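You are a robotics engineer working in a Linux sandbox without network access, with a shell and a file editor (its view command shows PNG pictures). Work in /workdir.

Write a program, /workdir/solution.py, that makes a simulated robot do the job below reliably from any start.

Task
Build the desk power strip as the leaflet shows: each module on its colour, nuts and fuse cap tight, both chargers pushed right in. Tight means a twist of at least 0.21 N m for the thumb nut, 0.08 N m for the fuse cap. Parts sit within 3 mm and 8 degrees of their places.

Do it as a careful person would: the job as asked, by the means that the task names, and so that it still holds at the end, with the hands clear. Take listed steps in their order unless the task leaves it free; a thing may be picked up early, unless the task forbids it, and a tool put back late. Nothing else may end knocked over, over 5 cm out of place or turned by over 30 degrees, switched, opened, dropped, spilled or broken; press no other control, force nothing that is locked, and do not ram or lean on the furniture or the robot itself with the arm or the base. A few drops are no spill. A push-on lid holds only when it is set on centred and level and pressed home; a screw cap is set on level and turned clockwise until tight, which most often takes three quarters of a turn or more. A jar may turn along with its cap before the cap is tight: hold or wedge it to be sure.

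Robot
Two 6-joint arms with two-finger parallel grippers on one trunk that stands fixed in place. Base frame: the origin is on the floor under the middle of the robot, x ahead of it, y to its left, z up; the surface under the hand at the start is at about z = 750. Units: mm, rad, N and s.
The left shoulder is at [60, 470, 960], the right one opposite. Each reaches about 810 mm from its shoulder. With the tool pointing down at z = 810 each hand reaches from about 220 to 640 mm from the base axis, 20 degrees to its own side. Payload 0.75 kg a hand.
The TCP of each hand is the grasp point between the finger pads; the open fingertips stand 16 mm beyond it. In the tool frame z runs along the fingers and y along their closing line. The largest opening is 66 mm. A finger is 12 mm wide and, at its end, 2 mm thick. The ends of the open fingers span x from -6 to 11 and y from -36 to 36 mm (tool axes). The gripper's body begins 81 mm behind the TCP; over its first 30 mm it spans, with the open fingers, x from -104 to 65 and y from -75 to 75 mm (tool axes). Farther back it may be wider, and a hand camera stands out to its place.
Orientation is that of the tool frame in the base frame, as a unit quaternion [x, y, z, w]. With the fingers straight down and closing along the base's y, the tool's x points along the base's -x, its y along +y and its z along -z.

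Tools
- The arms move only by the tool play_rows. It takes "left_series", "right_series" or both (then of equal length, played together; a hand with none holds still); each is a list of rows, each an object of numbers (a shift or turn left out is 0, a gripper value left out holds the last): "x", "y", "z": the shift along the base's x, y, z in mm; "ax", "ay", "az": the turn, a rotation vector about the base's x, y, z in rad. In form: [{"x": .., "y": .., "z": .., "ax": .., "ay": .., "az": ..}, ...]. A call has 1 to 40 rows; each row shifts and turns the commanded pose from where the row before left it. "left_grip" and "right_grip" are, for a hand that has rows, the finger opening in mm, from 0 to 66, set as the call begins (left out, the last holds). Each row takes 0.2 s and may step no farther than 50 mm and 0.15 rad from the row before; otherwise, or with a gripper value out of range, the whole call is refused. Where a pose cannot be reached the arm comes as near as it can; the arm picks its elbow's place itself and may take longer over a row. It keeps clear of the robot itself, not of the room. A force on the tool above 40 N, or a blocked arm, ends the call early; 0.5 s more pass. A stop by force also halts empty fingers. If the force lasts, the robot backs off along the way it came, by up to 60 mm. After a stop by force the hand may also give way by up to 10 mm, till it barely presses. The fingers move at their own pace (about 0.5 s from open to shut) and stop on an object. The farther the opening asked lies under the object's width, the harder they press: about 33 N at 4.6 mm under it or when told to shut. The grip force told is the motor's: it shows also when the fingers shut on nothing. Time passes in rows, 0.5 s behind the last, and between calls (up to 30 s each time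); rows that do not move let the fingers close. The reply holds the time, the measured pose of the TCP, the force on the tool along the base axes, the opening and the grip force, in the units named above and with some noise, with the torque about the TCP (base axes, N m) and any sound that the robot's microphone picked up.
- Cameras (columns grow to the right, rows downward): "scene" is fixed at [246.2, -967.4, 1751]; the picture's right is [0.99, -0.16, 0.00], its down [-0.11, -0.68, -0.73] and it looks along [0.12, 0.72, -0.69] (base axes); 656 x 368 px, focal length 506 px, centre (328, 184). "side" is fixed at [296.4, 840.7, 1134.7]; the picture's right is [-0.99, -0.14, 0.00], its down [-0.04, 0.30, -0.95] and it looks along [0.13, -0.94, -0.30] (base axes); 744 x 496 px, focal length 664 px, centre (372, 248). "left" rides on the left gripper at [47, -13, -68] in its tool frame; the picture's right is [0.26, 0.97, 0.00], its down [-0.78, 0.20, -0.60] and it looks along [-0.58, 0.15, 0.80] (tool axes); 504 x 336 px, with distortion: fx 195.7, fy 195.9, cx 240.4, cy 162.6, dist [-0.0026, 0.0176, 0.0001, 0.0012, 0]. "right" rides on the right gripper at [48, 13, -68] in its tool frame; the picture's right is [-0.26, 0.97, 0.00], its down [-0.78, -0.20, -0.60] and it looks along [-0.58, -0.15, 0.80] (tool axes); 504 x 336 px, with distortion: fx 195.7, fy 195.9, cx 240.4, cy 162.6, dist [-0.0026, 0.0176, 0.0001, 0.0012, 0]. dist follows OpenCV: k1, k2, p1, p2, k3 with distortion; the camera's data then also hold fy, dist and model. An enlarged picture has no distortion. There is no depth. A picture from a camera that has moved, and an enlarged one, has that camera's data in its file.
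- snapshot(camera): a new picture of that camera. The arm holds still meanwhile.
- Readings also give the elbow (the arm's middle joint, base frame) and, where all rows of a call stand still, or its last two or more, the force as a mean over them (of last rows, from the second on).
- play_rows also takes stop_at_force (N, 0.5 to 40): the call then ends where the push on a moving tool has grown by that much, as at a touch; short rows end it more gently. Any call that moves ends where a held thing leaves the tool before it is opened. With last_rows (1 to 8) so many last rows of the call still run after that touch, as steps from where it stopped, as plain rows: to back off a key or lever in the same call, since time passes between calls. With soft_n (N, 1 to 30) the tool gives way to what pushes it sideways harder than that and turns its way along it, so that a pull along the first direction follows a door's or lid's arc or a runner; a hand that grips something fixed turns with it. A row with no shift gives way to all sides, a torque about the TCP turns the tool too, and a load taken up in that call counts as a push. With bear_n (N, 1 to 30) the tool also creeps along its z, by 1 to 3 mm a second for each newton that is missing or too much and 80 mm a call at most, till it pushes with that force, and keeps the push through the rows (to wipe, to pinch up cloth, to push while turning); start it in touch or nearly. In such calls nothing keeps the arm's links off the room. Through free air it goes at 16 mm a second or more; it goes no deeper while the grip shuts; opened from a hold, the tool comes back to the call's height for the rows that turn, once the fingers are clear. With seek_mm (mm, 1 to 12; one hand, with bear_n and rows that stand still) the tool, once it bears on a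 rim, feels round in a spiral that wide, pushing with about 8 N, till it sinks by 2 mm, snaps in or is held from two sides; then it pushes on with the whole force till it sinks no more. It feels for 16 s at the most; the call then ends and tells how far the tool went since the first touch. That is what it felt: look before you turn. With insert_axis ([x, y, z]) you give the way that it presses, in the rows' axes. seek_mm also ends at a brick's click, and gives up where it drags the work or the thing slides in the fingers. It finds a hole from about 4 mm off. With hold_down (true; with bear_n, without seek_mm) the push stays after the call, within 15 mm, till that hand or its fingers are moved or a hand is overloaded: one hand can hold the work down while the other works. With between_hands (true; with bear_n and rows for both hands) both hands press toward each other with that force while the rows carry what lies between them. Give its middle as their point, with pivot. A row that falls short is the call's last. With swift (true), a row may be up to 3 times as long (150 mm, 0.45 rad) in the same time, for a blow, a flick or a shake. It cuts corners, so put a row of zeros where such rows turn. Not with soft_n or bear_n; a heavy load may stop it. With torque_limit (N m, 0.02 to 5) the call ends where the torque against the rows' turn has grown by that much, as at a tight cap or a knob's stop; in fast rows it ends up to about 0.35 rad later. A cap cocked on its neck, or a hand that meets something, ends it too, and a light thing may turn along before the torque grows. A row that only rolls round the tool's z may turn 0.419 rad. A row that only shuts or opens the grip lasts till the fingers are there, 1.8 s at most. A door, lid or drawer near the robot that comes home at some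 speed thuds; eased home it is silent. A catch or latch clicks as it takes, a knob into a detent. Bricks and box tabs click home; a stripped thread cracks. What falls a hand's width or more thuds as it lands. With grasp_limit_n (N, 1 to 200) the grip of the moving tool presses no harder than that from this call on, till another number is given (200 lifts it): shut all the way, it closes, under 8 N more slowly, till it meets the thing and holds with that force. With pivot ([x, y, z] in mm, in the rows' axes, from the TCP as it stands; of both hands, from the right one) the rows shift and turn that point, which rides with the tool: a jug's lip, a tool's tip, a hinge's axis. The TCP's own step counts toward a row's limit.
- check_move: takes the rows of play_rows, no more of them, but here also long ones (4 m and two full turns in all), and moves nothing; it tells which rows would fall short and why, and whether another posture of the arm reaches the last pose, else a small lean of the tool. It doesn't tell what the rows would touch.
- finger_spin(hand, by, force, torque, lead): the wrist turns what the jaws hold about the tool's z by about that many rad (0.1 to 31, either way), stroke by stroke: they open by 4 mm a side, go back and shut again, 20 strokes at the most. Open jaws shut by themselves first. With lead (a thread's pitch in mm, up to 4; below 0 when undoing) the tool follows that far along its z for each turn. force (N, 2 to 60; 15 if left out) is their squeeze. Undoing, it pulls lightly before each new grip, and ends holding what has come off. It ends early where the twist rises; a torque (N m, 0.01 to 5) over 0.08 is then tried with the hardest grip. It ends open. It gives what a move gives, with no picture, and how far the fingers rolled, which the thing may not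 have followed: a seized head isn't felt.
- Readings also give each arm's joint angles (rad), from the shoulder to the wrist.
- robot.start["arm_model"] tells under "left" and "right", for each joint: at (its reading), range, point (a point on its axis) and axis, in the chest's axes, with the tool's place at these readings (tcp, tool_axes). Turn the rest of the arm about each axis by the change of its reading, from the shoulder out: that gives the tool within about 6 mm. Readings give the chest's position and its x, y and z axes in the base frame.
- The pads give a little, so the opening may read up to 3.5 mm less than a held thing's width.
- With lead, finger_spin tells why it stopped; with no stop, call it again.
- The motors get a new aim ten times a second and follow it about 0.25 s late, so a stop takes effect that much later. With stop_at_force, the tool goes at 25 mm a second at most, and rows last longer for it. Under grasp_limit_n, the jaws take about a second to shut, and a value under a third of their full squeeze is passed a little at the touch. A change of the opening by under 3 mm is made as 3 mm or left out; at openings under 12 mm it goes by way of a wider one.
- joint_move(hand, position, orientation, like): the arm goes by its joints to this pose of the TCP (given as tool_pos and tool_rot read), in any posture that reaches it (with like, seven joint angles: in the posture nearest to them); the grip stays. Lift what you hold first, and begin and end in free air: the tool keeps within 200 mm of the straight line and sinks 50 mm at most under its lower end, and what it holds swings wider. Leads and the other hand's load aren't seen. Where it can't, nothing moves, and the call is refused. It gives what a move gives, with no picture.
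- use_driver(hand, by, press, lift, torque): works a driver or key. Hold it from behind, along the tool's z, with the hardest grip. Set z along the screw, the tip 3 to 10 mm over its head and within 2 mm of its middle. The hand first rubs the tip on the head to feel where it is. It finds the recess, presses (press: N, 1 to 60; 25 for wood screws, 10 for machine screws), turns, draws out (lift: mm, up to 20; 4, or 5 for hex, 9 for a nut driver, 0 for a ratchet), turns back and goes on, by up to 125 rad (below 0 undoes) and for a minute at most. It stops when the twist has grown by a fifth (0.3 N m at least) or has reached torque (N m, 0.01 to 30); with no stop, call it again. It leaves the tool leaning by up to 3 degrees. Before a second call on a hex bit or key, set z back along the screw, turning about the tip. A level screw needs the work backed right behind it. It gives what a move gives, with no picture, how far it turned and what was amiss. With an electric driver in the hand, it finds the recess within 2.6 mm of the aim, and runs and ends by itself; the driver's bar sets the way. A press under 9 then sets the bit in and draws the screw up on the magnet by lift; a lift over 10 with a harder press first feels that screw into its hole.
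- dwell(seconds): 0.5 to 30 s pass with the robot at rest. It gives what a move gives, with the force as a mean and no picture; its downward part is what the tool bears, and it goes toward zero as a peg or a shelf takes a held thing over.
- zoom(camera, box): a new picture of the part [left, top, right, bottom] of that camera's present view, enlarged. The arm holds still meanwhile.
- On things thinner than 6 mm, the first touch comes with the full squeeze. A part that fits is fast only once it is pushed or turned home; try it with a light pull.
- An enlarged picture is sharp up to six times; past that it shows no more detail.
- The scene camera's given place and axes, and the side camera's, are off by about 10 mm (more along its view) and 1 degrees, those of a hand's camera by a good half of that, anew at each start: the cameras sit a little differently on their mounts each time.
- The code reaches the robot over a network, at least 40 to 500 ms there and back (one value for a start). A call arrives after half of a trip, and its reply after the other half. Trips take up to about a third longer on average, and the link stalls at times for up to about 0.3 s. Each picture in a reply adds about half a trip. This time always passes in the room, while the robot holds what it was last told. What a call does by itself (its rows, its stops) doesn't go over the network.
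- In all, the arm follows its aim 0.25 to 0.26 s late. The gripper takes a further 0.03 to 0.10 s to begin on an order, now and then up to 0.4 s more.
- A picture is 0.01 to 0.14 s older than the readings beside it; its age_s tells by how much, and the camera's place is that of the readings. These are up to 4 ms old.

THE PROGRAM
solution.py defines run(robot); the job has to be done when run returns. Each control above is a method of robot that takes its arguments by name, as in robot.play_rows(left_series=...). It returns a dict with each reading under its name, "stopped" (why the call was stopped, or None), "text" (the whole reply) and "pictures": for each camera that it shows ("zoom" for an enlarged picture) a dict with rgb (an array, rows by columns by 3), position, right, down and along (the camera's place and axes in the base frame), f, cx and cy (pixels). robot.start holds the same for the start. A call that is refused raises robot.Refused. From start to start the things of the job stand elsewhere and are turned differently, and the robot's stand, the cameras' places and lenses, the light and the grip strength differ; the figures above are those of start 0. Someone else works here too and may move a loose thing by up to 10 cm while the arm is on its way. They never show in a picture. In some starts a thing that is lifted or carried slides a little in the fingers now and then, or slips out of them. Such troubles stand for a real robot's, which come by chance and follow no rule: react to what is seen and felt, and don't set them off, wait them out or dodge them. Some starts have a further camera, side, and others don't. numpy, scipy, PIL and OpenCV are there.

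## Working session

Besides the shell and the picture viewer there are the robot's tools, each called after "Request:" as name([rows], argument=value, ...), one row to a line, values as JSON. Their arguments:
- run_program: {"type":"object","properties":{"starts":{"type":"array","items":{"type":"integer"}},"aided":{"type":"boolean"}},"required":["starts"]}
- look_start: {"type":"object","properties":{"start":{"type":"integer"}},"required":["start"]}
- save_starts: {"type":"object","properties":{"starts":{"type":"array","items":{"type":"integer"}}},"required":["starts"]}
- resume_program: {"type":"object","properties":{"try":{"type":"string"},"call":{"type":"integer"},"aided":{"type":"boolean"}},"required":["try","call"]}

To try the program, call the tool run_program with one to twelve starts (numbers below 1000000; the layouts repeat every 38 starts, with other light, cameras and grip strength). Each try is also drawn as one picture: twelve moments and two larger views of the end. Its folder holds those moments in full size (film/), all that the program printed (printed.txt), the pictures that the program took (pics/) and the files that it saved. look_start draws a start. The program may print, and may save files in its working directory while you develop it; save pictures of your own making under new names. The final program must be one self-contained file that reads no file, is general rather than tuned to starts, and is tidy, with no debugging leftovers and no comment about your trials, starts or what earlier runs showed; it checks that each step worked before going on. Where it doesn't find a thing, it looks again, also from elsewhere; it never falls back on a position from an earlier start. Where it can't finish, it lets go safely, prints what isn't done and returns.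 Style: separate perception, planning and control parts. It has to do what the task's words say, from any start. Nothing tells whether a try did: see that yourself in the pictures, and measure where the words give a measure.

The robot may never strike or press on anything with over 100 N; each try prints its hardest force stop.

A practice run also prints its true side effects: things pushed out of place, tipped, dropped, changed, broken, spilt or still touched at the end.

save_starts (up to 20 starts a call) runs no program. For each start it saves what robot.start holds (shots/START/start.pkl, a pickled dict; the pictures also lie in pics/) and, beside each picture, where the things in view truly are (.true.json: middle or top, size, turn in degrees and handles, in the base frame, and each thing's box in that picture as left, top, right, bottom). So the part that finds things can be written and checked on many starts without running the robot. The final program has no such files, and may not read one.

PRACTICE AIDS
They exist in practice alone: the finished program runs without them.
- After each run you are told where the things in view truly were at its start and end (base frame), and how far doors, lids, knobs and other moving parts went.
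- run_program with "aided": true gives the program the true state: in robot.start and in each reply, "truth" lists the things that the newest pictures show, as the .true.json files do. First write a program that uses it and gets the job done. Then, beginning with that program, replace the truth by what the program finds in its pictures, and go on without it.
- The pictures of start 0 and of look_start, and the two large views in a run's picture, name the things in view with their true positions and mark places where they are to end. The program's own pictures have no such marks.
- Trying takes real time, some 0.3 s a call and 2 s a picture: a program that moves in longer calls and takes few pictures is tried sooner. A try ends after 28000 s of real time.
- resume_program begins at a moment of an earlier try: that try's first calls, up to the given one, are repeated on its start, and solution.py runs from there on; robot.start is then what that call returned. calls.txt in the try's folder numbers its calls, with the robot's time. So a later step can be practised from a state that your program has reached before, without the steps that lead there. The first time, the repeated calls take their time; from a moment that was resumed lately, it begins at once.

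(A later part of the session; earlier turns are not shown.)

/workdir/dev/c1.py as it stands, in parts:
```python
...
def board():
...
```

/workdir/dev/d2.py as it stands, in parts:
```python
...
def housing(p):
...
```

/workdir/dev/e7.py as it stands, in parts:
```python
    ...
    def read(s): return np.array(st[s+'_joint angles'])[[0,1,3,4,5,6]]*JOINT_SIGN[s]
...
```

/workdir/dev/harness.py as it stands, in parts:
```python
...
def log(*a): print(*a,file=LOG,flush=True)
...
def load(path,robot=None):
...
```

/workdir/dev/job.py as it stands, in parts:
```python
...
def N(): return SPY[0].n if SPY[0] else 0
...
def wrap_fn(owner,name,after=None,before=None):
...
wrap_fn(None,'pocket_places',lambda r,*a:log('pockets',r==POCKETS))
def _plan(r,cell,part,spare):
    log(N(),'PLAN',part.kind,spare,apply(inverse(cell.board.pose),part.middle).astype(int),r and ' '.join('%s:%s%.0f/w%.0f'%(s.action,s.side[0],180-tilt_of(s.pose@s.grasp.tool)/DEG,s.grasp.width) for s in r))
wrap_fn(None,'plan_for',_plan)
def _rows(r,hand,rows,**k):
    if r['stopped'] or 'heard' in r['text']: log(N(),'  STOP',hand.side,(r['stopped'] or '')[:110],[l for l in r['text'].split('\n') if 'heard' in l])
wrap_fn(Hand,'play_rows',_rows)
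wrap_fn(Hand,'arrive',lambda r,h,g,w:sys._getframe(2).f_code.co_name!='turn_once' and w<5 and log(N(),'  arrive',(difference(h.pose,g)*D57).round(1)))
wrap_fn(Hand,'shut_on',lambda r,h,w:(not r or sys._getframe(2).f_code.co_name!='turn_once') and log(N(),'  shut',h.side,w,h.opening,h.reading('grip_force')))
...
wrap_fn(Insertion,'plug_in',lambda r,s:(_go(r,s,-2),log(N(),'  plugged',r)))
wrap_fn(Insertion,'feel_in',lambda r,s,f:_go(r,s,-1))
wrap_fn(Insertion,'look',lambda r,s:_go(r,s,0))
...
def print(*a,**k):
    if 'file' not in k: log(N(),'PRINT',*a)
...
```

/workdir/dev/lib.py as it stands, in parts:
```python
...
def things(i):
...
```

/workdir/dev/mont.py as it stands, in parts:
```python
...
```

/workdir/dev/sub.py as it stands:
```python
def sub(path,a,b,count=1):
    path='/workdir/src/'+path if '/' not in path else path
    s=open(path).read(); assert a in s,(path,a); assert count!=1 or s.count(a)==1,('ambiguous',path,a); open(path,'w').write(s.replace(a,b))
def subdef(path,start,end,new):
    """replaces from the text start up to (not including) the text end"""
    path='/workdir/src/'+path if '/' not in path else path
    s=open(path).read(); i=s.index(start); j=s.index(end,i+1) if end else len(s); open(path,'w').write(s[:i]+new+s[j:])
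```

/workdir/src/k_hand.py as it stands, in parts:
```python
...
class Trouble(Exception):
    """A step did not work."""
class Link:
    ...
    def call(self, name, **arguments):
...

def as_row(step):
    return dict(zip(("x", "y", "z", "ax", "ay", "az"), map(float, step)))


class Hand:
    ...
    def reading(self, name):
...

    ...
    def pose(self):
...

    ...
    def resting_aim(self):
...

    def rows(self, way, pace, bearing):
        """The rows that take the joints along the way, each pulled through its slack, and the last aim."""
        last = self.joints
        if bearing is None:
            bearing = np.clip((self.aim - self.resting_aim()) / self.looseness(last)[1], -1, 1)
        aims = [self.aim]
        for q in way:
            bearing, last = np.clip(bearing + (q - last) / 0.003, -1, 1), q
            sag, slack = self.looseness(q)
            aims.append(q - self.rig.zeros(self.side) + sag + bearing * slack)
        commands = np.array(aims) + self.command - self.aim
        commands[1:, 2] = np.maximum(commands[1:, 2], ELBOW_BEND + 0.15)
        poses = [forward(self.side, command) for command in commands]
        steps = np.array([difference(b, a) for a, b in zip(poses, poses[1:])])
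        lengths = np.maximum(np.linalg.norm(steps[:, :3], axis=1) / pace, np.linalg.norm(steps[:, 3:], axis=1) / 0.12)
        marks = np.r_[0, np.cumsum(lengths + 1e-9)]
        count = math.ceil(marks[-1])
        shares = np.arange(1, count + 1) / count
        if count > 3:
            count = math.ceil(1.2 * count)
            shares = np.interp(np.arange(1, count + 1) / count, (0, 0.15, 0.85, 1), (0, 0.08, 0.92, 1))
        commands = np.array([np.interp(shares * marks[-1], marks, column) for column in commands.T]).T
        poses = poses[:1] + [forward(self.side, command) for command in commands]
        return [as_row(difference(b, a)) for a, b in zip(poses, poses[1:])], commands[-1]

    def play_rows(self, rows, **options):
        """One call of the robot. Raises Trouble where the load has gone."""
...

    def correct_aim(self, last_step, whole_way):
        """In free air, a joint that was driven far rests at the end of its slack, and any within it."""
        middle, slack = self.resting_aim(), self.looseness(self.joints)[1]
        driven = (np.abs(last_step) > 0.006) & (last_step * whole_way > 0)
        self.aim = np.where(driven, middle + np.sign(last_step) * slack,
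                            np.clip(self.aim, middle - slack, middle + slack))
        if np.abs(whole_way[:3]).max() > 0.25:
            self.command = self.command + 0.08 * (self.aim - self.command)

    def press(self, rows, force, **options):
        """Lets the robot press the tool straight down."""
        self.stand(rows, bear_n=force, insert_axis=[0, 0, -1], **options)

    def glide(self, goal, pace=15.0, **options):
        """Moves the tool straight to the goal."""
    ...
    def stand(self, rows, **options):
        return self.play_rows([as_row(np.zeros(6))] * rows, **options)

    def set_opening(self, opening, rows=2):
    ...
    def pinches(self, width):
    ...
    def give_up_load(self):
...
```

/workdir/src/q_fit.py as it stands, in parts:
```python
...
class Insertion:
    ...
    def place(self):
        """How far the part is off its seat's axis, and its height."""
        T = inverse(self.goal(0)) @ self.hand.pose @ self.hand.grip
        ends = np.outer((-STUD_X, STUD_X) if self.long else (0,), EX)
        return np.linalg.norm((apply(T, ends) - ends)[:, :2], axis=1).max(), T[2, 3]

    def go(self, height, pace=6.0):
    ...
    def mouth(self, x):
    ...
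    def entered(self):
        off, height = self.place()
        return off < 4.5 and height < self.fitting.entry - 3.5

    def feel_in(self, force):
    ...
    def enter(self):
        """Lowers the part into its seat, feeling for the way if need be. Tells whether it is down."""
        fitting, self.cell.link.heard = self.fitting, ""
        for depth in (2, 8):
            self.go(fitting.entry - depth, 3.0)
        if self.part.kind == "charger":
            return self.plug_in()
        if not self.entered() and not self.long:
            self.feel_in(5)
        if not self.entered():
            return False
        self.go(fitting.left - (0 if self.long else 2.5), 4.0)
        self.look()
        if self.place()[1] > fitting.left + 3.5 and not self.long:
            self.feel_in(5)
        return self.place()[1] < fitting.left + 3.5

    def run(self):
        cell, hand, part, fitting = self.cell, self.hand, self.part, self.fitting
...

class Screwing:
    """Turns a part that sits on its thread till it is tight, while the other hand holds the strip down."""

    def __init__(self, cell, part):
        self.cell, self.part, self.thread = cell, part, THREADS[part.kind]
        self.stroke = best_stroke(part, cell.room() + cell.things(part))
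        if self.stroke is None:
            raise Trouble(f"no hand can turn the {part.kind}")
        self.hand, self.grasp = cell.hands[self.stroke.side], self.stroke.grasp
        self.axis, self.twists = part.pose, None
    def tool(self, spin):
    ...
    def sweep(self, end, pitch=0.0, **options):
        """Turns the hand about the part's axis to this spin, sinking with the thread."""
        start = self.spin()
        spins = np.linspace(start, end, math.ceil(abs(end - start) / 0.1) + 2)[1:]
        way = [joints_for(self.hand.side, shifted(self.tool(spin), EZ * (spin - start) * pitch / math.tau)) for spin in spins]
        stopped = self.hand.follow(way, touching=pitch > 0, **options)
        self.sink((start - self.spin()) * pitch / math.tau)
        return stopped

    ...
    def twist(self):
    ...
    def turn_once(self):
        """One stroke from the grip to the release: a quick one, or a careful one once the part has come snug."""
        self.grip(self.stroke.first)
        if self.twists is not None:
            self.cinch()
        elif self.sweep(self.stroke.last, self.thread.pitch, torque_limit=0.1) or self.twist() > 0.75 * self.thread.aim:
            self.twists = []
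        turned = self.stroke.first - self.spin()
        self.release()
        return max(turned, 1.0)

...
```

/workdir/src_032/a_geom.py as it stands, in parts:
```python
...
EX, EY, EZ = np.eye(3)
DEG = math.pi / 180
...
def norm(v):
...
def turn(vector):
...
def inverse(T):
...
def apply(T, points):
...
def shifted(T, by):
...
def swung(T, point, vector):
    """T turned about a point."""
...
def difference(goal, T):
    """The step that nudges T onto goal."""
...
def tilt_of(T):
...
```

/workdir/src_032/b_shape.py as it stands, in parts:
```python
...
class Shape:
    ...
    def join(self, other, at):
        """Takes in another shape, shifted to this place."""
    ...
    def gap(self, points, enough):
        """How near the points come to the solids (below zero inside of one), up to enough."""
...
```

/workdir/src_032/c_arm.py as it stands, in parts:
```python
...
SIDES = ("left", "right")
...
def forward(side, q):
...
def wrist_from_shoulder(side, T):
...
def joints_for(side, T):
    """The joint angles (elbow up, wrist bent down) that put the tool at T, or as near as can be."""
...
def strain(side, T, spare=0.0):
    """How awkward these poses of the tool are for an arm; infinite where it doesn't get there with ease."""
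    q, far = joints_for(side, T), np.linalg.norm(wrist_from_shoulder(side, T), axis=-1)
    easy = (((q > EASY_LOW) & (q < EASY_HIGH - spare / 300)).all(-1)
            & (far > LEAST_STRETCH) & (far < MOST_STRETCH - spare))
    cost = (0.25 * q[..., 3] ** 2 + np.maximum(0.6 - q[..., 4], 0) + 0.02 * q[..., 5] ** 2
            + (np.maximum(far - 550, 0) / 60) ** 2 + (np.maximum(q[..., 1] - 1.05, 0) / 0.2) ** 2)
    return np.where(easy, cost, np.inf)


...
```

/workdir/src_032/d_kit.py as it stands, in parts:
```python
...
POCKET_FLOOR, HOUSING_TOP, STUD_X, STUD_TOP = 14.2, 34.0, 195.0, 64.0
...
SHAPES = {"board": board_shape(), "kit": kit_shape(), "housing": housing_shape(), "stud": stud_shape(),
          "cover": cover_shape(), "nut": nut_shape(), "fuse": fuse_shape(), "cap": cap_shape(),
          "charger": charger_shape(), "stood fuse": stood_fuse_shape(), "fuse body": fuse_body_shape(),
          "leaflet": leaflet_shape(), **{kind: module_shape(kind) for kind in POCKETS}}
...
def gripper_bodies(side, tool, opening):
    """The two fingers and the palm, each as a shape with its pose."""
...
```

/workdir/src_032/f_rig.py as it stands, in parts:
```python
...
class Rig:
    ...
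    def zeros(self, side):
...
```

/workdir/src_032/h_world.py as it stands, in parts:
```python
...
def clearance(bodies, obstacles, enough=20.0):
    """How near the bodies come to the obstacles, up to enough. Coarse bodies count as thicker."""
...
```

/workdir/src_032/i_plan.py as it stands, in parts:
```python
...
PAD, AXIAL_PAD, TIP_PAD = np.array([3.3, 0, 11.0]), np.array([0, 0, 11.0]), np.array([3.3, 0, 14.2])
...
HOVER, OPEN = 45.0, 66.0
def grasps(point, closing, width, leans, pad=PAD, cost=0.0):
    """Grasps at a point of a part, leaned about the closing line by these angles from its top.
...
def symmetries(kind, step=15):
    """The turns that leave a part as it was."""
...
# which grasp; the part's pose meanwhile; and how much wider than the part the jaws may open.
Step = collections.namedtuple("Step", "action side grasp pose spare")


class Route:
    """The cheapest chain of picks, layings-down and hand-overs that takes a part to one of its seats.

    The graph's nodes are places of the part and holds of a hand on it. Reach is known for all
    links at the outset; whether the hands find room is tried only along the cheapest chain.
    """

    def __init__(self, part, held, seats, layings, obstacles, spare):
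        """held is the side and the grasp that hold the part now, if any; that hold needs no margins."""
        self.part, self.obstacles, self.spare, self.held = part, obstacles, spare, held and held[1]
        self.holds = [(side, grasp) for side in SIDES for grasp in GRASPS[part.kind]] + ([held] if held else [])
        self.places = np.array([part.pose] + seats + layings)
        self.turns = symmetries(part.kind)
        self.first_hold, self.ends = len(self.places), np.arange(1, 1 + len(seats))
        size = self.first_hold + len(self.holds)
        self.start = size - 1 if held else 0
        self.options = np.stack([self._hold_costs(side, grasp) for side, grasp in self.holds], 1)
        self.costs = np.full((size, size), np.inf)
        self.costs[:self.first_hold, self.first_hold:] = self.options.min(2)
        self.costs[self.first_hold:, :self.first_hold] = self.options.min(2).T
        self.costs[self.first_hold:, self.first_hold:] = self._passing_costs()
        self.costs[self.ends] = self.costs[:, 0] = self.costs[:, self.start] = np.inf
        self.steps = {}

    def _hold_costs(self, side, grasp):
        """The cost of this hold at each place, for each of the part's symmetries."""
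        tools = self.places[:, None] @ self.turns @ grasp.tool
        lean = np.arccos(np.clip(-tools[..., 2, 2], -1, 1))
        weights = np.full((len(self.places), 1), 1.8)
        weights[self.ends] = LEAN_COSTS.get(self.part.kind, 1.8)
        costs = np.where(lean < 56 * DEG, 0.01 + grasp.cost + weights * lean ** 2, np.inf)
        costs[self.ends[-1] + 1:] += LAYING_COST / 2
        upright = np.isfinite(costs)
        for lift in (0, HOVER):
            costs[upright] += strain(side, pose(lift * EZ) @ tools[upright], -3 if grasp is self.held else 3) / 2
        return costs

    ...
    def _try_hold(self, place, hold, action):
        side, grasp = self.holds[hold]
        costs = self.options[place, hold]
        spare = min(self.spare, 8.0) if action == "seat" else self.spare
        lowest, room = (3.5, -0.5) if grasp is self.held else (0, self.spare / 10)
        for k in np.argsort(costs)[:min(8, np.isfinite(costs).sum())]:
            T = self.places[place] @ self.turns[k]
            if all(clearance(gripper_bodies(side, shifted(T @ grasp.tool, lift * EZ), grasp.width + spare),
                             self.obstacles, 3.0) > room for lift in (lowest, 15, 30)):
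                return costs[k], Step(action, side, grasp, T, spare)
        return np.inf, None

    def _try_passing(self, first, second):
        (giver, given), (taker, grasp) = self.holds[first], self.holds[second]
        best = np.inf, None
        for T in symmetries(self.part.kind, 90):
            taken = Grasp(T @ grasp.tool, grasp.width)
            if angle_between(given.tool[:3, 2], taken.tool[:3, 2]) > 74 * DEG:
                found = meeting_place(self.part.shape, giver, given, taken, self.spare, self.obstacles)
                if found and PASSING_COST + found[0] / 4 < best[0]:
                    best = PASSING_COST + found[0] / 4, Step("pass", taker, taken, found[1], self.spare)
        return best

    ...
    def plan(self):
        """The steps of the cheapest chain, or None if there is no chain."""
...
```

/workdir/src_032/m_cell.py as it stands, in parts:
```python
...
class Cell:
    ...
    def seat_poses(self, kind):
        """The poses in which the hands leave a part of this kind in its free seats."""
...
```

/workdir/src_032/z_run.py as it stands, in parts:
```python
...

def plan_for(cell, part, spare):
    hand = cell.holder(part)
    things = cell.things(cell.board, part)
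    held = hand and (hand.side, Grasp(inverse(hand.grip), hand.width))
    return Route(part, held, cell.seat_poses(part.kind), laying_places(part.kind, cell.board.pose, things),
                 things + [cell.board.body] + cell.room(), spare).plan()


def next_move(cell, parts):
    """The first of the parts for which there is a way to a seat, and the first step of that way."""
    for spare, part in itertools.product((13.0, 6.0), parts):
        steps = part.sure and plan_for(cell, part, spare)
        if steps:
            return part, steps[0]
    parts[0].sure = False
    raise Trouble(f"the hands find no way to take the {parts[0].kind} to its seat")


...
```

```bash
cd /workdir && cat > /tmp/e2.py <<'E'
exec(open('/workdir/dev/sub.py').read())
sub('k_hand.py','''def as_row(step):
    return dict(zip(("x", "y", "z", "ax", "ay", "az"), map(float, step)))
''','''def steps_through(poses):
    return [difference(b, a) for a, b in zip(poses, poses[1:])]
''')
sub('k_hand.py','''    def rows(self, way, pace, bearing):
        """The rows that take the joints along the way, each pulled through its slack, and the last aim."""''','''    def steps(self, way, pace, bearing):
        """The steps of the command that take the joints along the way, each pulled through its slack."""''')
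sub('k_hand.py','''        poses = [forward(self.side, command) for command in commands]
        steps = np.array([difference(b, a) for a, b in zip(poses, poses[1:])])
''','''        steps = np.array(steps_through([forward(self.side, command) for command in commands]))
''')
subdef('k_hand.py','        commands = np.array([np.interp(shares','    def correct_aim(','''        commands = np.array([np.interp(np.r_[0, shares] * marks[-1], marks, column) for column in commands.T]).T
        return steps_through([forward(self.side, command) for command in commands])

    def play(self, steps, **options):
        """One call of the robot. Returns why it stopped early, if it did; raises Trouble where the load has gone."""
        rows = [dict(zip(("x", "y", "z", "ax", "ay", "az"), map(float, step))) for step in steps]
        stopped = self.link.call("play_rows", **{self.side + "_series": rows}, **options)["stopped"]
        goal = functools.reduce(nudged, steps, forward(self.side, self.command))
        if "bear_n" in options:
            self.aim = self.command = joints_for(self.side, pose(self.reading("tool_pos"), goal[:3, :3]))
        elif stopped:
            self.aim = self.command = self.resting_aim()
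        else:
            command = joints_for(self.side, goal)
            self.aim, self.command = self.aim + command - self.command, command
        if self.load and ("left the tool" in (stopped or "") or not self.pinches(self.width)):
            part = self.give_up_load()
            part.sure = False
            raise Trouble(f"the {part.kind} has left the {self.side} hand")
        return stopped

    def follow(self, way, pace=30.0, touching=False, bearing=None, **options):
        """Moves the joints along the way. Returns why the robot stopped early, if it did."""
        start, steps = self.joints, self.steps(way, pace, bearing)
        for first in range(0, len(steps), 40):
            if stopped := self.play(steps[first:first + 40], **options):
                return stopped
        if not touching:
            self.correct_aim(way[-1] - (way[-2] if len(way) > 1 else start), way[-1] - start)
        return None

''')
sub('k_hand.py','''    def press(self, rows, force, **options):
        """Lets the robot press the tool straight down."""
        self.stand(rows, bear_n=force, insert_axis=[0, 0, -1], **options)

''','')
sub('k_hand.py','''        return self.play_rows([as_row(np.zeros(6))] * rows, **options)
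''','''        self.play(np.zeros((rows, 6)), **options)

    def press(self, rows, force, **options):
        """Lets the robot press the tool straight down."""
        self.stand(rows, bear_n=force, insert_axis=[0, 0, -1], **options)

    def sway(self, point, shifts, turns):
        """Takes the command through these shifts and turns about a point, and back to where it was."""
        start = forward(self.side, self.command)
        pivot = point - self.pose[:3, 3] + start[:3, 3]
        poses = [shifted(swung(start, pivot, turned), shift) for shift, turned in zip(shifts, turns)]
        self.play(steps_through([start, *poses, start]))
''')
sub('q_fit.py','''        """How far the part is off its seat's axis, and its height."""
        T = inverse(self.goal(0)) @ self.hand.pose @ self.hand.grip
        ends = np.outer((-STUD_X, STUD_X) if self.long else (0,), EX)
        return np.linalg.norm((apply(T, ends) - ends)[:, :2], axis=1).max(), T[2, 3]
''','''        """How far the part is off its seat's axis, and its height; the cover's at its worse end."""
        ends = np.outer((-STUD_X, STUD_X) if self.long else (0,), EX)
        offs = apply(inverse(self.goal(0)) @ self.hand.pose @ self.hand.grip, ends) - ends
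        return np.linalg.norm(offs[:, :2], axis=1).max(), offs[:, 2].max()
''')
sub('q_fit.py','''        return off < 4.5 and height < self.fitting.entry - 3.5
''','''        return (off < 4.5 or self.long) and height < self.fitting.entry - 3.5

    def rub_in(self):
        """Slides the cover to and fro on the tips of the studs, so that these find their holes."""
        beats = np.arange(1, 39) * math.tau / 39
        shifts = 3.0 * np.sin(beats / 2)[:, None] ** 0.5 * np.c_[np.cos(2 * beats), np.sin(2 * beats), 0 * beats]
        self.hand.sway(self.mouth(-self.far), shifts, np.outer(0.022 * np.sin(3 * beats), EZ))
        self.go(self.fitting.entry - 8, 3.0)
''')
sub('q_fit.py','''        if not self.entered() and not self.long:
            self.feel_in(5)
''','''        for _ in range(2 * self.long):
            if not self.entered():
                self.rub_in()
        if not self.entered() and not self.long:
            self.feel_in(5)
''')
sub('q_fit.py','''        return self.place()[1] < fitting.left + 3.5

''','''        return self.place()[1] < fitting.left + (8 if self.long else 3.5)

''')
sub('q_fit.py','''        stopped = self.hand.follow(way, touching=pitch > 0, **options)
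''','''        stopped = self.hand.follow(way, touching=pitch > 0, **options)
''')
sub('q_fit.py','''self.sweep(self.stroke.last, self.thread.pitch, torque_limit=0.1) or self.twist() > 0.75 * self.thread.aim:
            self.twists = []
''','''(self.sweep(self.stroke.last, self.thread.pitch, bearing=SINKING, torque_limit=0.1)
              or self.twist() > 0.75 * self.thread.aim):
            self.twists = []
''')
sub('q_fit.py','''class Screwing:
''','''SINKING = np.array([0, 0.6, 0, 0, 0, 0])


class Screwing:
''')
E
python3 /tmp/e2.py; head -22 src/a_geom.py; grep -n "def swung" -A4 src/a_geom.py; grep -n "def nudged" -A4 src/a_geom.py
```

```text
import collections
import copy
import functools
import itertools
import math

import cv2
import numpy as np
from scipy.optimize import linear_sum_assignment
from scipy.sparse.csgraph import dijkstra
from scipy.spatial import ConvexHull
from scipy.spatial.transform import Rotation

cv2.setNumThreads(1)

# ======================================================================================
# Geometry. Lengths are in mm, angles in rad, poses are 4 x 4 matrices.
# ======================================================================================

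EX, EY, EZ = np.eye(3)
DEG = math.pi / 180

101:def swung(T, point, vector):
102-    """T turned about a point."""
103-    return pose(point) @ turn(vector) @ pose(-point) @ T
104-
105-
96:def nudged(T, step):
97-    """T shifted by step[:3] and turned about its own origin by step[3:], in the outer axes."""
98-    return pose(T[:3, 3] + step[:3], rot(step[3:]) @ T[:3, :3])
99-
100-
```

```bash
cd /workdir && cat > /tmp/e3.py <<'E'
exec(open('/workdir/dev/sub.py').read())
sub('i_plan.py','''Step = collections.namedtuple("Step", "action side grasp pose spare")
''','''Step = collections.namedtuple("Step", "action side grasp pose spare")

# The margins of a plan, the widest first: the jaws' spare opening, the room left round the
# fingers, the reach kept in hand, and the greatest lean of the tool.
Margins = collections.namedtuple("Margins", "spare room reach lean")
MARGINS = (Margins(13.0, 1.3, 3.0, 56 * DEG), Margins(6.0, 0.6, 3.0, 56 * DEG),
           Margins(9.0, 0.3, -5.0, 64 * DEG), Margins(5.0, -1.6, -9.0, 72 * DEG))
''')
sub('i_plan.py','''    def __init__(self, part, held, seats, layings, obstacles, spare):
        """held is the side and the grasp that hold the part now, if any; that hold needs no margins."""
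        self.part, self.obstacles, self.spare, self.held = part, obstacles, spare, held and held[1]
''','''    def __init__(self, part, held, seats, layings, obstacles, margins):
        """held is the side and the grasp that hold the part now, if any; that hold needs less of the margins."""
        self.part, self.obstacles, self.margins, self.held = part, obstacles, margins, held and held[1]
''')
sub('i_plan.py','''        costs = np.where(lean < 56 * DEG, 0.01 + grasp.cost + weights * lean ** 2, np.inf)
''','''        costs = np.where(lean < self.margins.lean, 0.01 + grasp.cost + weights * lean ** 2, np.inf)
''')
sub('i_plan.py','''        upright = np.isfinite(costs)
        for lift in (0, HOVER):
            costs[upright] += strain(side, pose(lift * EZ) @ tools[upright], -3 if grasp is self.held else 3) / 2
''','''        upright, reach = np.isfinite(costs), self.margins.reach - 4 * (grasp is self.held)
        for lift in (0, HOVER):
            costs[upright] += strain(side, pose(lift * EZ) @ tools[upright], reach) / 2
''')
sub('i_plan.py','''        spare = min(self.spare, 8.0) if action == "seat" else self.spare
        lowest, room = (3.5, -0.5) if grasp is self.held else (0, self.spare / 10)
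''','''        spare, room = min(self.margins.spare, 8.0 if action == "seat" else OPEN), self.margins.room
        lowest, room = (3.5, min(room, -0.5)) if grasp is self.held else (0, room)
''')
sub('i_plan.py','''        best = np.inf, None
        for T in symmetries(self.part.kind, 90):''','''        best, spare = (np.inf, None), self.margins.spare
        for T in symmetries(self.part.kind, 90):''')
sub('i_plan.py','giver, given, taken, self.spare, self.obstacles)','giver, given, taken, spare, self.obstacles)')
sub('i_plan.py','taker, taken, found[1], self.spare)','taker, taken, found[1], spare)')
sub('z_run.py','def plan_for(cell, part, spare):','def plan_for(cell, part, margins):')
sub('z_run.py','+ cell.room(), spare).plan()','+ cell.room(), margins).plan()')
sub('z_run.py','''    for spare, part in itertools.product((13.0, 6.0), parts):
        steps = part.sure and plan_for(cell, part, spare)''','''    for margins, part in itertools.product(MARGINS, parts):
        steps = part.sure and plan_for(cell, part, margins)''')
sub('c_arm.py','''    return np.where(easy, cost, np.inf)
''','''    return np.where(easy, cost, np.inf)
''')
s=open('/workdir/dev/job.py').read()
s=s.replace("def _plan(r,cell,part,spare):\n    log(N(),'PLAN',part.kind,spare,","def _plan(r,cell,part,spare):\n    log(N(),'PLAN',part.kind,MARGINS.index(spare),")
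s=s.replace("""    if r['stopped'] or 'heard' in r['text']: log(N(),'  STOP',hand.side,(r['stopped'] or '')[:110],[l for l in r['text'].split('\\n') if 'heard' in l])
wrap_fn(Hand,'play_rows',_rows)""","""    if r['stopped'] or 'heard' in r['text']: log(N(),'  STOP',(r['stopped'] or '')[:110],[l for l in r['text'].split('\\n') if 'heard' in l])
wrap_fn(Link,'call',_rows)""").replace("def _rows(r,hand,rows,**k):","def _rows(r,link,name,**k):")
s=s.replace("wrap_fn(Insertion,'feel_in',","wrap_fn(Insertion,'rub_in',before=lambda s:log(N(),'  RUB'))\nwrap_fn(Insertion,'feel_in',")
open('/workdir/dev/job.py','w').write(s)
E
python3 /tmp/e3.py; export OMP_NUM_THREADS=1; cat > dev/t37.py <<'E'
exec(open('/workdir/dev/lib.py').read())
def show(r): return r and ' '.join('%s:%s%.0f/w%.0f'%(s.action,s.side[0],180-tilt_of(s.pose@s.grasp.tool)/DEG,s.grasp.width) for s in r)
for f,kind in (('runs/032_start54/c981.pkl','charger'),('runs/032_start54/c975.pkl','charger'),('runs/032_start52/c351.pkl','cover')):
    cell,_=load(f)
    part=[p for p in cell.parts if p.kind==kind and p.seat is None][0]
    for m in MARGINS:
        t=time.time(); print(kind,m.spare,show(plan_for(cell,part,m)),'%.1f'%(time.time()-t))
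E
python3 dev/t37.py; cat dev/harness.py | head -60
```

```text
charger 13.0 None 0.1
charger 6.0 None 0.1
charger 9.0 pick:r39/w36 pass:l45/w26 lay:l0/w26 pick:l52/w26 seat:l38/w26 0.3
charger 5.0 pick:r29/w36 pass:l45/w26 lay:l0/w26 pick:l52/w26 seat:l38/w26 0.2
charger 13.0 None 0.1
charger 6.0 None 0.1
charger 9.0 None 0.1
charger 5.0 pick:r35/w36 pass:l45/w26 lay:l0/w26 pick:l52/w26 seat:l38/w26 0.2
cover 13.0 None 0.0
cover 6.0 None 0.0
cover 9.0 None 0.0
cover 5.0 None 0.0


# ---- development harness
import pickle,os,sys,time,traceback
np.set_printoptions(suppress=True,linewidth=200,precision=2)
class Spy:
    def __init__(s,robot):
        s._r=robot; s.start=robot.start; s.Refused=robot.Refused; s.n=0; s.pics=0; s.f=open('log.pkl','ab'); s.truth={}; s.last=None; s.note(robot.start)
    def note(s,o):
        if o.get('truth'): s.last=o['truth']
    def __getattr__(s,name):
        if name.startswith('_'): raise AttributeError(name)
        def call(**k):
            o=getattr(s._r,name)(**k); s.n+=1; s.note(o)
            e={a:b for a,b in o.items() if a!='pictures'}; e['call']=(name,k); e['n']=s.n
            e['pictures']={c:{a:b for a,b in p.items() if a!='rgb'} for c,p in o.get('pictures',{}).items()}
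            pickle.dump(e,s.f); s.f.flush(); return o
        return call
LOG=open('dev.txt','a')
def log(*a): print(*a,file=LOG,flush=True)
class _P(pickle.Pickler):
    def persistent_id(s,o):
        if isinstance(o,Spy): return 'robot'
        if isinstance(o,Shape):
            for k,v in ALLSHAPES.items():
                if v is o: return k
        if isinstance(o,type) and o.__name__ in CLASSES and o is globals().get(o.__name__): return 'class '+o.__name__
    def reducer_override(s,o):
        if isinstance(o,View): o.__dict__.pop('smooth',None)
        return NotImplemented
class _U(pickle.Unpickler):
    def persistent_load(s,k): return s.robot if k=='robot' else globals()[k[6:]] if k.startswith('class ') else ALLSHAPES[k]
CLASSES={k for k,v in list(globals().items()) if isinstance(v,type) and v.__module__==Cell.__module__}
ALLSHAPES={**SHAPES,'f-':FINGERS[-1],'f+':FINGERS[1],'pl':PALMS['left'],'pr':PALMS['right'],'link':LINK,'trunk':TRUNK[0],'fl':FEET['left'][0],'fr':FEET['right'][0]}
def save(name,obj):
    with open(name+'.pkl','wb') as f: _P(f).dump(obj)
def load(path,robot=None):
    u=_U(open(path,'rb')); u.robot=robot; return u.load()
```

```bash
cd /workdir && export OMP_NUM_THREADS=1 && cat > dev/t34.py <<'E'
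exec(open('/workdir/dev/lib.py').read())
cell,_=load('runs/032_start52/c351.pkl')
part=[p for p in cell.parts if p.kind=='cover' and p.seat is None][0]
print(part.middle, apply(inverse(cell.board.pose),part.middle), part.pose[:3,:3])
things_=cell.things(cell.board,part); obs=things_+[cell.board.body]+cell.room()
names=[next((k for k,v in SHAPES.items() if v is s),'x') for s,_ in obs]
G_=[g for x in (-112,112) for y in (-9,0) for g in grasps((x,y,7.8),EX,19,(30,-30,38,-38,46,-46,54,-54))]
for P,nm in ((part.pose,'pick'),(cell.seat_poses('cover')[0],'seat')):
 for side in SIDES:
  for gi,g in enumerate(G_):
        T=P@g.tool; lean=180-tilt_of(T)/DEG
        far=norm(wrist_from_shoulder(side,T))
        if lean<60 and far<610:
            cl=[clearance(gripper_bodies(side,T,g.width+6),[o],5) for o in obs]
            print(nm,side,gi,g.width,apply(g.tool,PAD).round(0),'lean %.0f far %.0f'%(lean,far),strain(side,T,-9).round(1),strain(side,shifted(T,HOVER*EZ),-9).round(1),joints_for(side,T).round(2),'%.1f'%min(cl),names[int(np.argmin(cl))], 'self %.1f'%clearance(gripper_bodies(side,T,g.width+6)[:2],[(part.shape,P)],5))
E
python3 dev/t34.py
```

```text
[658.96  44.44 761.6 ] [  5.34 146.76   5.6 ] [[ 0.01  1.    0.  ]
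 [-1.    0.01 -0.  ]
 [-0.   -0.    1.  ]]
pick left 0 19 [-112.   -9.   10.] lean 30 far 575 0.3 0.3 [-0.58  1.08  0.84  0.39  0.82  2.33] 2.5 board self -1.3
pick left 2 19 [-112.   -9.   10.] lean 38 far 556 0.2 0.2 [-0.61  1.02  1.02  0.64  0.64  2.09] -0.7 housing self -1.9
pick left 4 19 [-112.   -9.   10.] lean 46 far 540 0.4 0.3 [-0.63  1.    1.14  1.    0.54  1.73] -5.1 housing self -3.4
pick left 6 19 [-112.   -9.   10.] lean 54 far 528 0.6 0.5 [-0.65  1.01  1.22  1.42  0.53  1.32] -10.5 fuse module self -3.9
pick left 8 19 [-112.    0.   10.] lean 30 far 582 0.6 0.4 [-0.57  1.12  0.76  0.38  0.85  2.37] -3.5 fuse module self 2.1
pick left 10 19 [-112.    0.   10.] lean 38 far 563 0.2 0.2 [-0.6   1.05  0.95  0.61  0.66  2.13] -7.3 housing self 0.2
pick left 12 19 [-112.    0.   10.] lean 46 far 547 0.3 0.3 [-0.62  1.03  1.09  0.96  0.55  1.79] -7.9 housing self -2.1
pick left 14 19 [-112.    0.   10.] lean 54 far 535 0.6 0.5 [-0.64  1.03  1.17  1.38  0.52  1.37] -8.0 socket module self -2.7
pick right 20 19 [112.  -9.  10.] lean 46 far 595 inf 1.2 [ 0.74  1.27  0.57 -0.74  0.79 -2.02] -4.7 housing self -3.4
pick right 22 19 [112.  -9.  10.] lean 54 far 584 inf 0.7 [ 0.76  1.23  0.73 -1.05  0.69 -1.71] -10.5 charging module self -3.9
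pick right 28 19 [112.   0.  10.] lean 46 far 602 inf inf [ 0.73  1.35  0.42 -0.69  0.84 -2.1 ] -7.9 housing self -2.1
pick right 30 19 [112.   0.  10.] lean 54 far 591 inf 1.0 [ 0.75  1.28  0.65 -1.    0.7  -1.78] -8.4 network module self -2.7
seat left 0 19 [-112.   -9.   10.] lean 30 far 484 0.2 0.2 [-0.7   0.67  1.49  0.56  0.66  2.03] 2.6 fuse module self -1.3
seat left 2 19 [-112.   -9.   10.] lean 38 far 465 0.3 0.2 [-0.73  0.65  1.59  0.89  0.57  1.71] 2.7 fuse module self -1.9
seat left 4 19 [-112.   -9.   10.] lean 46 far 449 0.5 0.4 [-0.76  0.65  1.67  1.26  0.56  1.33] 2.7 fuse module self -3.4
seat left 6 19 [-112.   -9.   10.] lean 54 far 437 0.7 0.6 [-0.79  0.68  1.73  1.6   0.63  0.99] 2.7 fuse module self -3.9
seat left 8 19 [-112.    0.   10.] lean 30 far 491 0.2 0.2 [-0.69  0.69  1.45  0.55  0.67  2.06] 1.6 fuse module self 2.1
seat left 10 19 [-112.    0.   10.] lean 38 far 472 0.3 0.2 [-0.72  0.67  1.55  0.86  0.57  1.75] 1.3 fuse module self 0.2
seat left 12 19 [-112.    0.   10.] lean 46 far 456 0.5 0.3 [-0.75  0.67  1.63  1.24  0.56  1.36] 1.5 fuse module self -2.1
seat left 14 19 [-112.    0.   10.] lean 54 far 443 0.6 0.5 [-0.78  0.69  1.7   1.59  0.62  1.01] 1.7 fuse module self -2.7
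seat right 16 19 [112.  -9.  10.] lean 30 far 553 0.1 0.2 [ 0.83  0.89  1.04 -0.49  0.89 -2.08] 2.6 charging module self -1.3
seat right 18 19 [112.  -9.  10.] lean 38 far 535 0.2 0.2 [ 0.86  0.86  1.17 -0.72  0.77 -1.86] 2.7 charging module self -1.9
seat right 20 19 [112.  -9.  10.] lean 46 far 521 0.3 0.3 [ 0.89  0.85  1.27 -1.    0.72 -1.58] 2.7 charging module self -3.4
seat right 22 19 [112.  -9.  10.] lean 54 far 510 0.4 0.4 [ 0.92  0.86  1.34 -1.29  0.72 -1.3 ] 2.7 charging module self -3.9
seat right 24 19 [112.   0.  10.] lean 30 far 559 0.2 0.2 [ 0.81  0.92  0.99 -0.47  0.91 -2.11] 2.6 charging module self 2.1
seat right 26 19 [112.   0.  10.] lean 38 far 541 0.2 0.2 [ 0.85  0.88  1.13 -0.7   0.78 -1.89] 2.7 charging module self 0.2
seat right 28 19 [112.   0.  10.] lean 46 far 527 0.3 0.3 [ 0.88  0.87  1.23 -0.98  0.72 -1.62] 2.7 charging module self -2.1
seat right 30 19 [112.   0.  10.] lean 54 far 516 0.4 0.4 [ 0.9   0.88  1.3  -1.27  0.72 -1.33] 2.7 charging module self -2.7
```

```bash
cd /workdir && export OMP_NUM_THREADS=1 && sed -i 's/^for P,nm in .*/for P,nm in ((part.pose@turn(EZ*math.pi),"pick"),(cell.seat_poses("cover")[0]@turn(EZ*math.pi),"seat")):/; s/for y in (-9,0)/for y in (0,4)/; s/ for side in SIDES:/ for side in SIDES[:1]:/' dev/t34.py && python3 dev/t34.py
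```

```text
[658.96  44.44 761.6 ] [  5.34 146.76   5.6 ] [[ 0.01  1.    0.  ]
 [-1.    0.01 -0.  ]
 [-0.   -0.    1.  ]]
pick left 17 19 [112.   0.  10.] lean 30 far 587 0.6 0.5 [-0.57  1.14  0.7   0.36  0.88 -0.75] -4.6 switch module self 3.1
pick left 19 19 [112.   0.  10.] lean 38 far 567 0.2 0.2 [-0.59  1.06  0.92  0.59  0.68 -0.98] -5.2 switch module self 3.1
pick left 21 19 [112.   0.  10.] lean 46 far 550 0.3 0.2 [-0.61  1.03  1.06  0.93  0.55 -1.32] -9.3 switch module self 1.9
pick left 23 19 [112.   0.  10.] lean 54 far 537 0.6 0.5 [-0.63  1.02  1.16  1.35  0.52 -1.73] -11.0 switch module self -0.3
pick left 25 19 [112.   4.  10.] lean 30 far 584 0.5 0.4 [-0.57  1.12  0.74  0.37  0.87 -0.77] -4.6 switch module self 3.0
pick left 27 19 [112.   4.  10.] lean 38 far 564 0.2 0.1 [-0.59  1.05  0.95  0.6   0.67 -1.  ] -5.2 switch module self 2.5
pick left 29 19 [112.   4.  10.] lean 46 far 547 0.3 0.2 [-0.62  1.02  1.09  0.95  0.55 -1.34] -9.3 switch module self 0.3
pick left 31 19 [112.   4.  10.] lean 54 far 534 0.6 0.5 [-0.64  1.01  1.18  1.37  0.53 -1.76] -11.0 switch module self -1.5
seat left 17 19 [112.   0.  10.] lean 30 far 496 0.1 0.1 [-0.68  0.69  1.42  0.53  0.68 -1.05] 1.7 fuse module self 3.0
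seat left 19 19 [112.   0.  10.] lean 38 far 476 0.2 0.2 [-0.71  0.67  1.53  0.84  0.58 -1.36] 1.8 fuse module self 3.0
seat left 21 19 [112.   0.  10.] lean 46 far 459 0.5 0.3 [-0.74  0.67  1.62  1.21  0.56 -1.74] 1.4 fuse module self 1.9
seat left 23 19 [112.   0.  10.] lean 54 far 446 0.7 0.6 [-0.77  0.68  1.68  1.56  0.61 -2.1 ] 1.5 fuse module self -0.3
seat left 25 19 [112.   4.  10.] lean 30 far 493 0.1 0.1 [-0.68  0.68  1.44  0.54  0.68 -1.07] 2.5 fuse module self 3.0
seat left 27 19 [112.   4.  10.] lean 38 far 473 0.2 0.2 [-0.72  0.66  1.55  0.85  0.58 -1.38] 2.6 fuse module self 2.5
seat left 29 19 [112.   4.  10.] lean 46 far 456 0.5 0.3 [-0.75  0.66  1.63  1.22  0.56 -1.76] 2.6 fuse module self 0.3
seat left 31 19 [112.   4.  10.] lean 54 far 443 0.7 0.6 [-0.78  0.68  1.7   1.57  0.62 -2.11] 2.6 fuse module self -1.5
```

```bash
cd /workdir && export OMP_NUM_THREADS=1 && cat >> dev/t34.py <<'E'
print(apply(inverse(cell.board.pose),cell.housing.middle))
T=part.pose@turn(EZ*math.pi)@G_[17].tool
print(T)
for sh,P in gripper_bodies('left',T,25):
    pts=apply(P,sh.skin); print(pts[pts[:,2].argmin()], [ (n,round(o[0].gap(apply(inverse(o[1]),pts),30),1)) for n,o in zip(names,obs) if o[0].gap(apply(inverse(o[1]),pts),30)<10])
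for p in cell.parts: print(p.kind,p.seat,apply(inverse(cell.board.pose),p.middle))
E
python3 dev/t34.py | tail -22; grep -n "def gap" -A16 src/b_shape.py
```

```text
seat left 31 19 [112.   4.  10.] lean 54 far 443 0.7 0.6 [-0.78  0.68  1.7   1.57  0.62 -2.11] 2.6 fuse module self -1.5
[-1.02 36.84 32.75]
[[ -0.87  -0.01   0.5  654.78]
 [ -0.01   1.     0.01 156.39]
 [ -0.5    0.    -0.87 776.63]
 [  0.     0.     0.     1.  ]]
[655.42 142.6  758.42] [('board', np.float64(2.4)), ('x', np.float64(8.4))]
[655.05 168.9  758.43] [('board', np.float64(2.4)), ('x', np.float64(8.4))]
[563.14 130.11 802.12] [('switch module', np.float64(-2.1))]
fuse module [-140.     0.    14.2] [-141.02   36.25   37.9 ]
switch module [-84.    0.   14.2] [-85.02  36.49  32.7 ]
socket module [-28.    0.   14.2] [-29.02  36.72  31.2 ]
socket module [28.   0.  14.2] [26.98 36.96 31.2 ]
charging module [84.   0.  14.2] [82.98 37.19 31.2 ]
network module [140.    0.   14.2] [138.98  37.43  31.2 ]
nut None [146.86 -82.97   8.15]
nut None [-220.98  -62.28    8.15]
fuse None [270.  10.  16.]
cap None [350.01  27.99  13.  ]
charger None [389.47 102.69  13.  ]
charger None [270.22  95.76  28.5 ]
cover None [  5.34 146.76   5.6 ]
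132:    def gap(self, points, enough):
133-        """How near the points come to the solids (below zero inside of one), up to enough."""
134-        points = points[(np.abs(points - self.centre) < self.half + enough).all(1)]
135-        if not len(points):
136-            return enough
137-        heights = points @ self.planes[:, :3].T + self.planes[:, 3]
138-        return min(enough, np.maximum.reduceat(heights, self.firsts, axis=1).min())
139-
140-    def hides(self, points, eye, grow):
141-        """Which of the points are hidden from eye by the solids, each grown by so much."""
142-        hidden = np.zeros(len(points), bool)
143-        rays = eye - points
144-        share = np.clip(((self.centre - points) * rays).sum(1) / (rays * rays).sum(1), 0, 1)
145-        near = np.linalg.norm(points + share[:, None] * rays - self.centre, axis=1) < self.radius + grow + 1
146-        if near.any():
147-            height = points[near] @ self.planes[:, :3].T + (self.planes[:, 3] - grow)
148-            rise = rays[near] @ self.planes[:, :3].T
```

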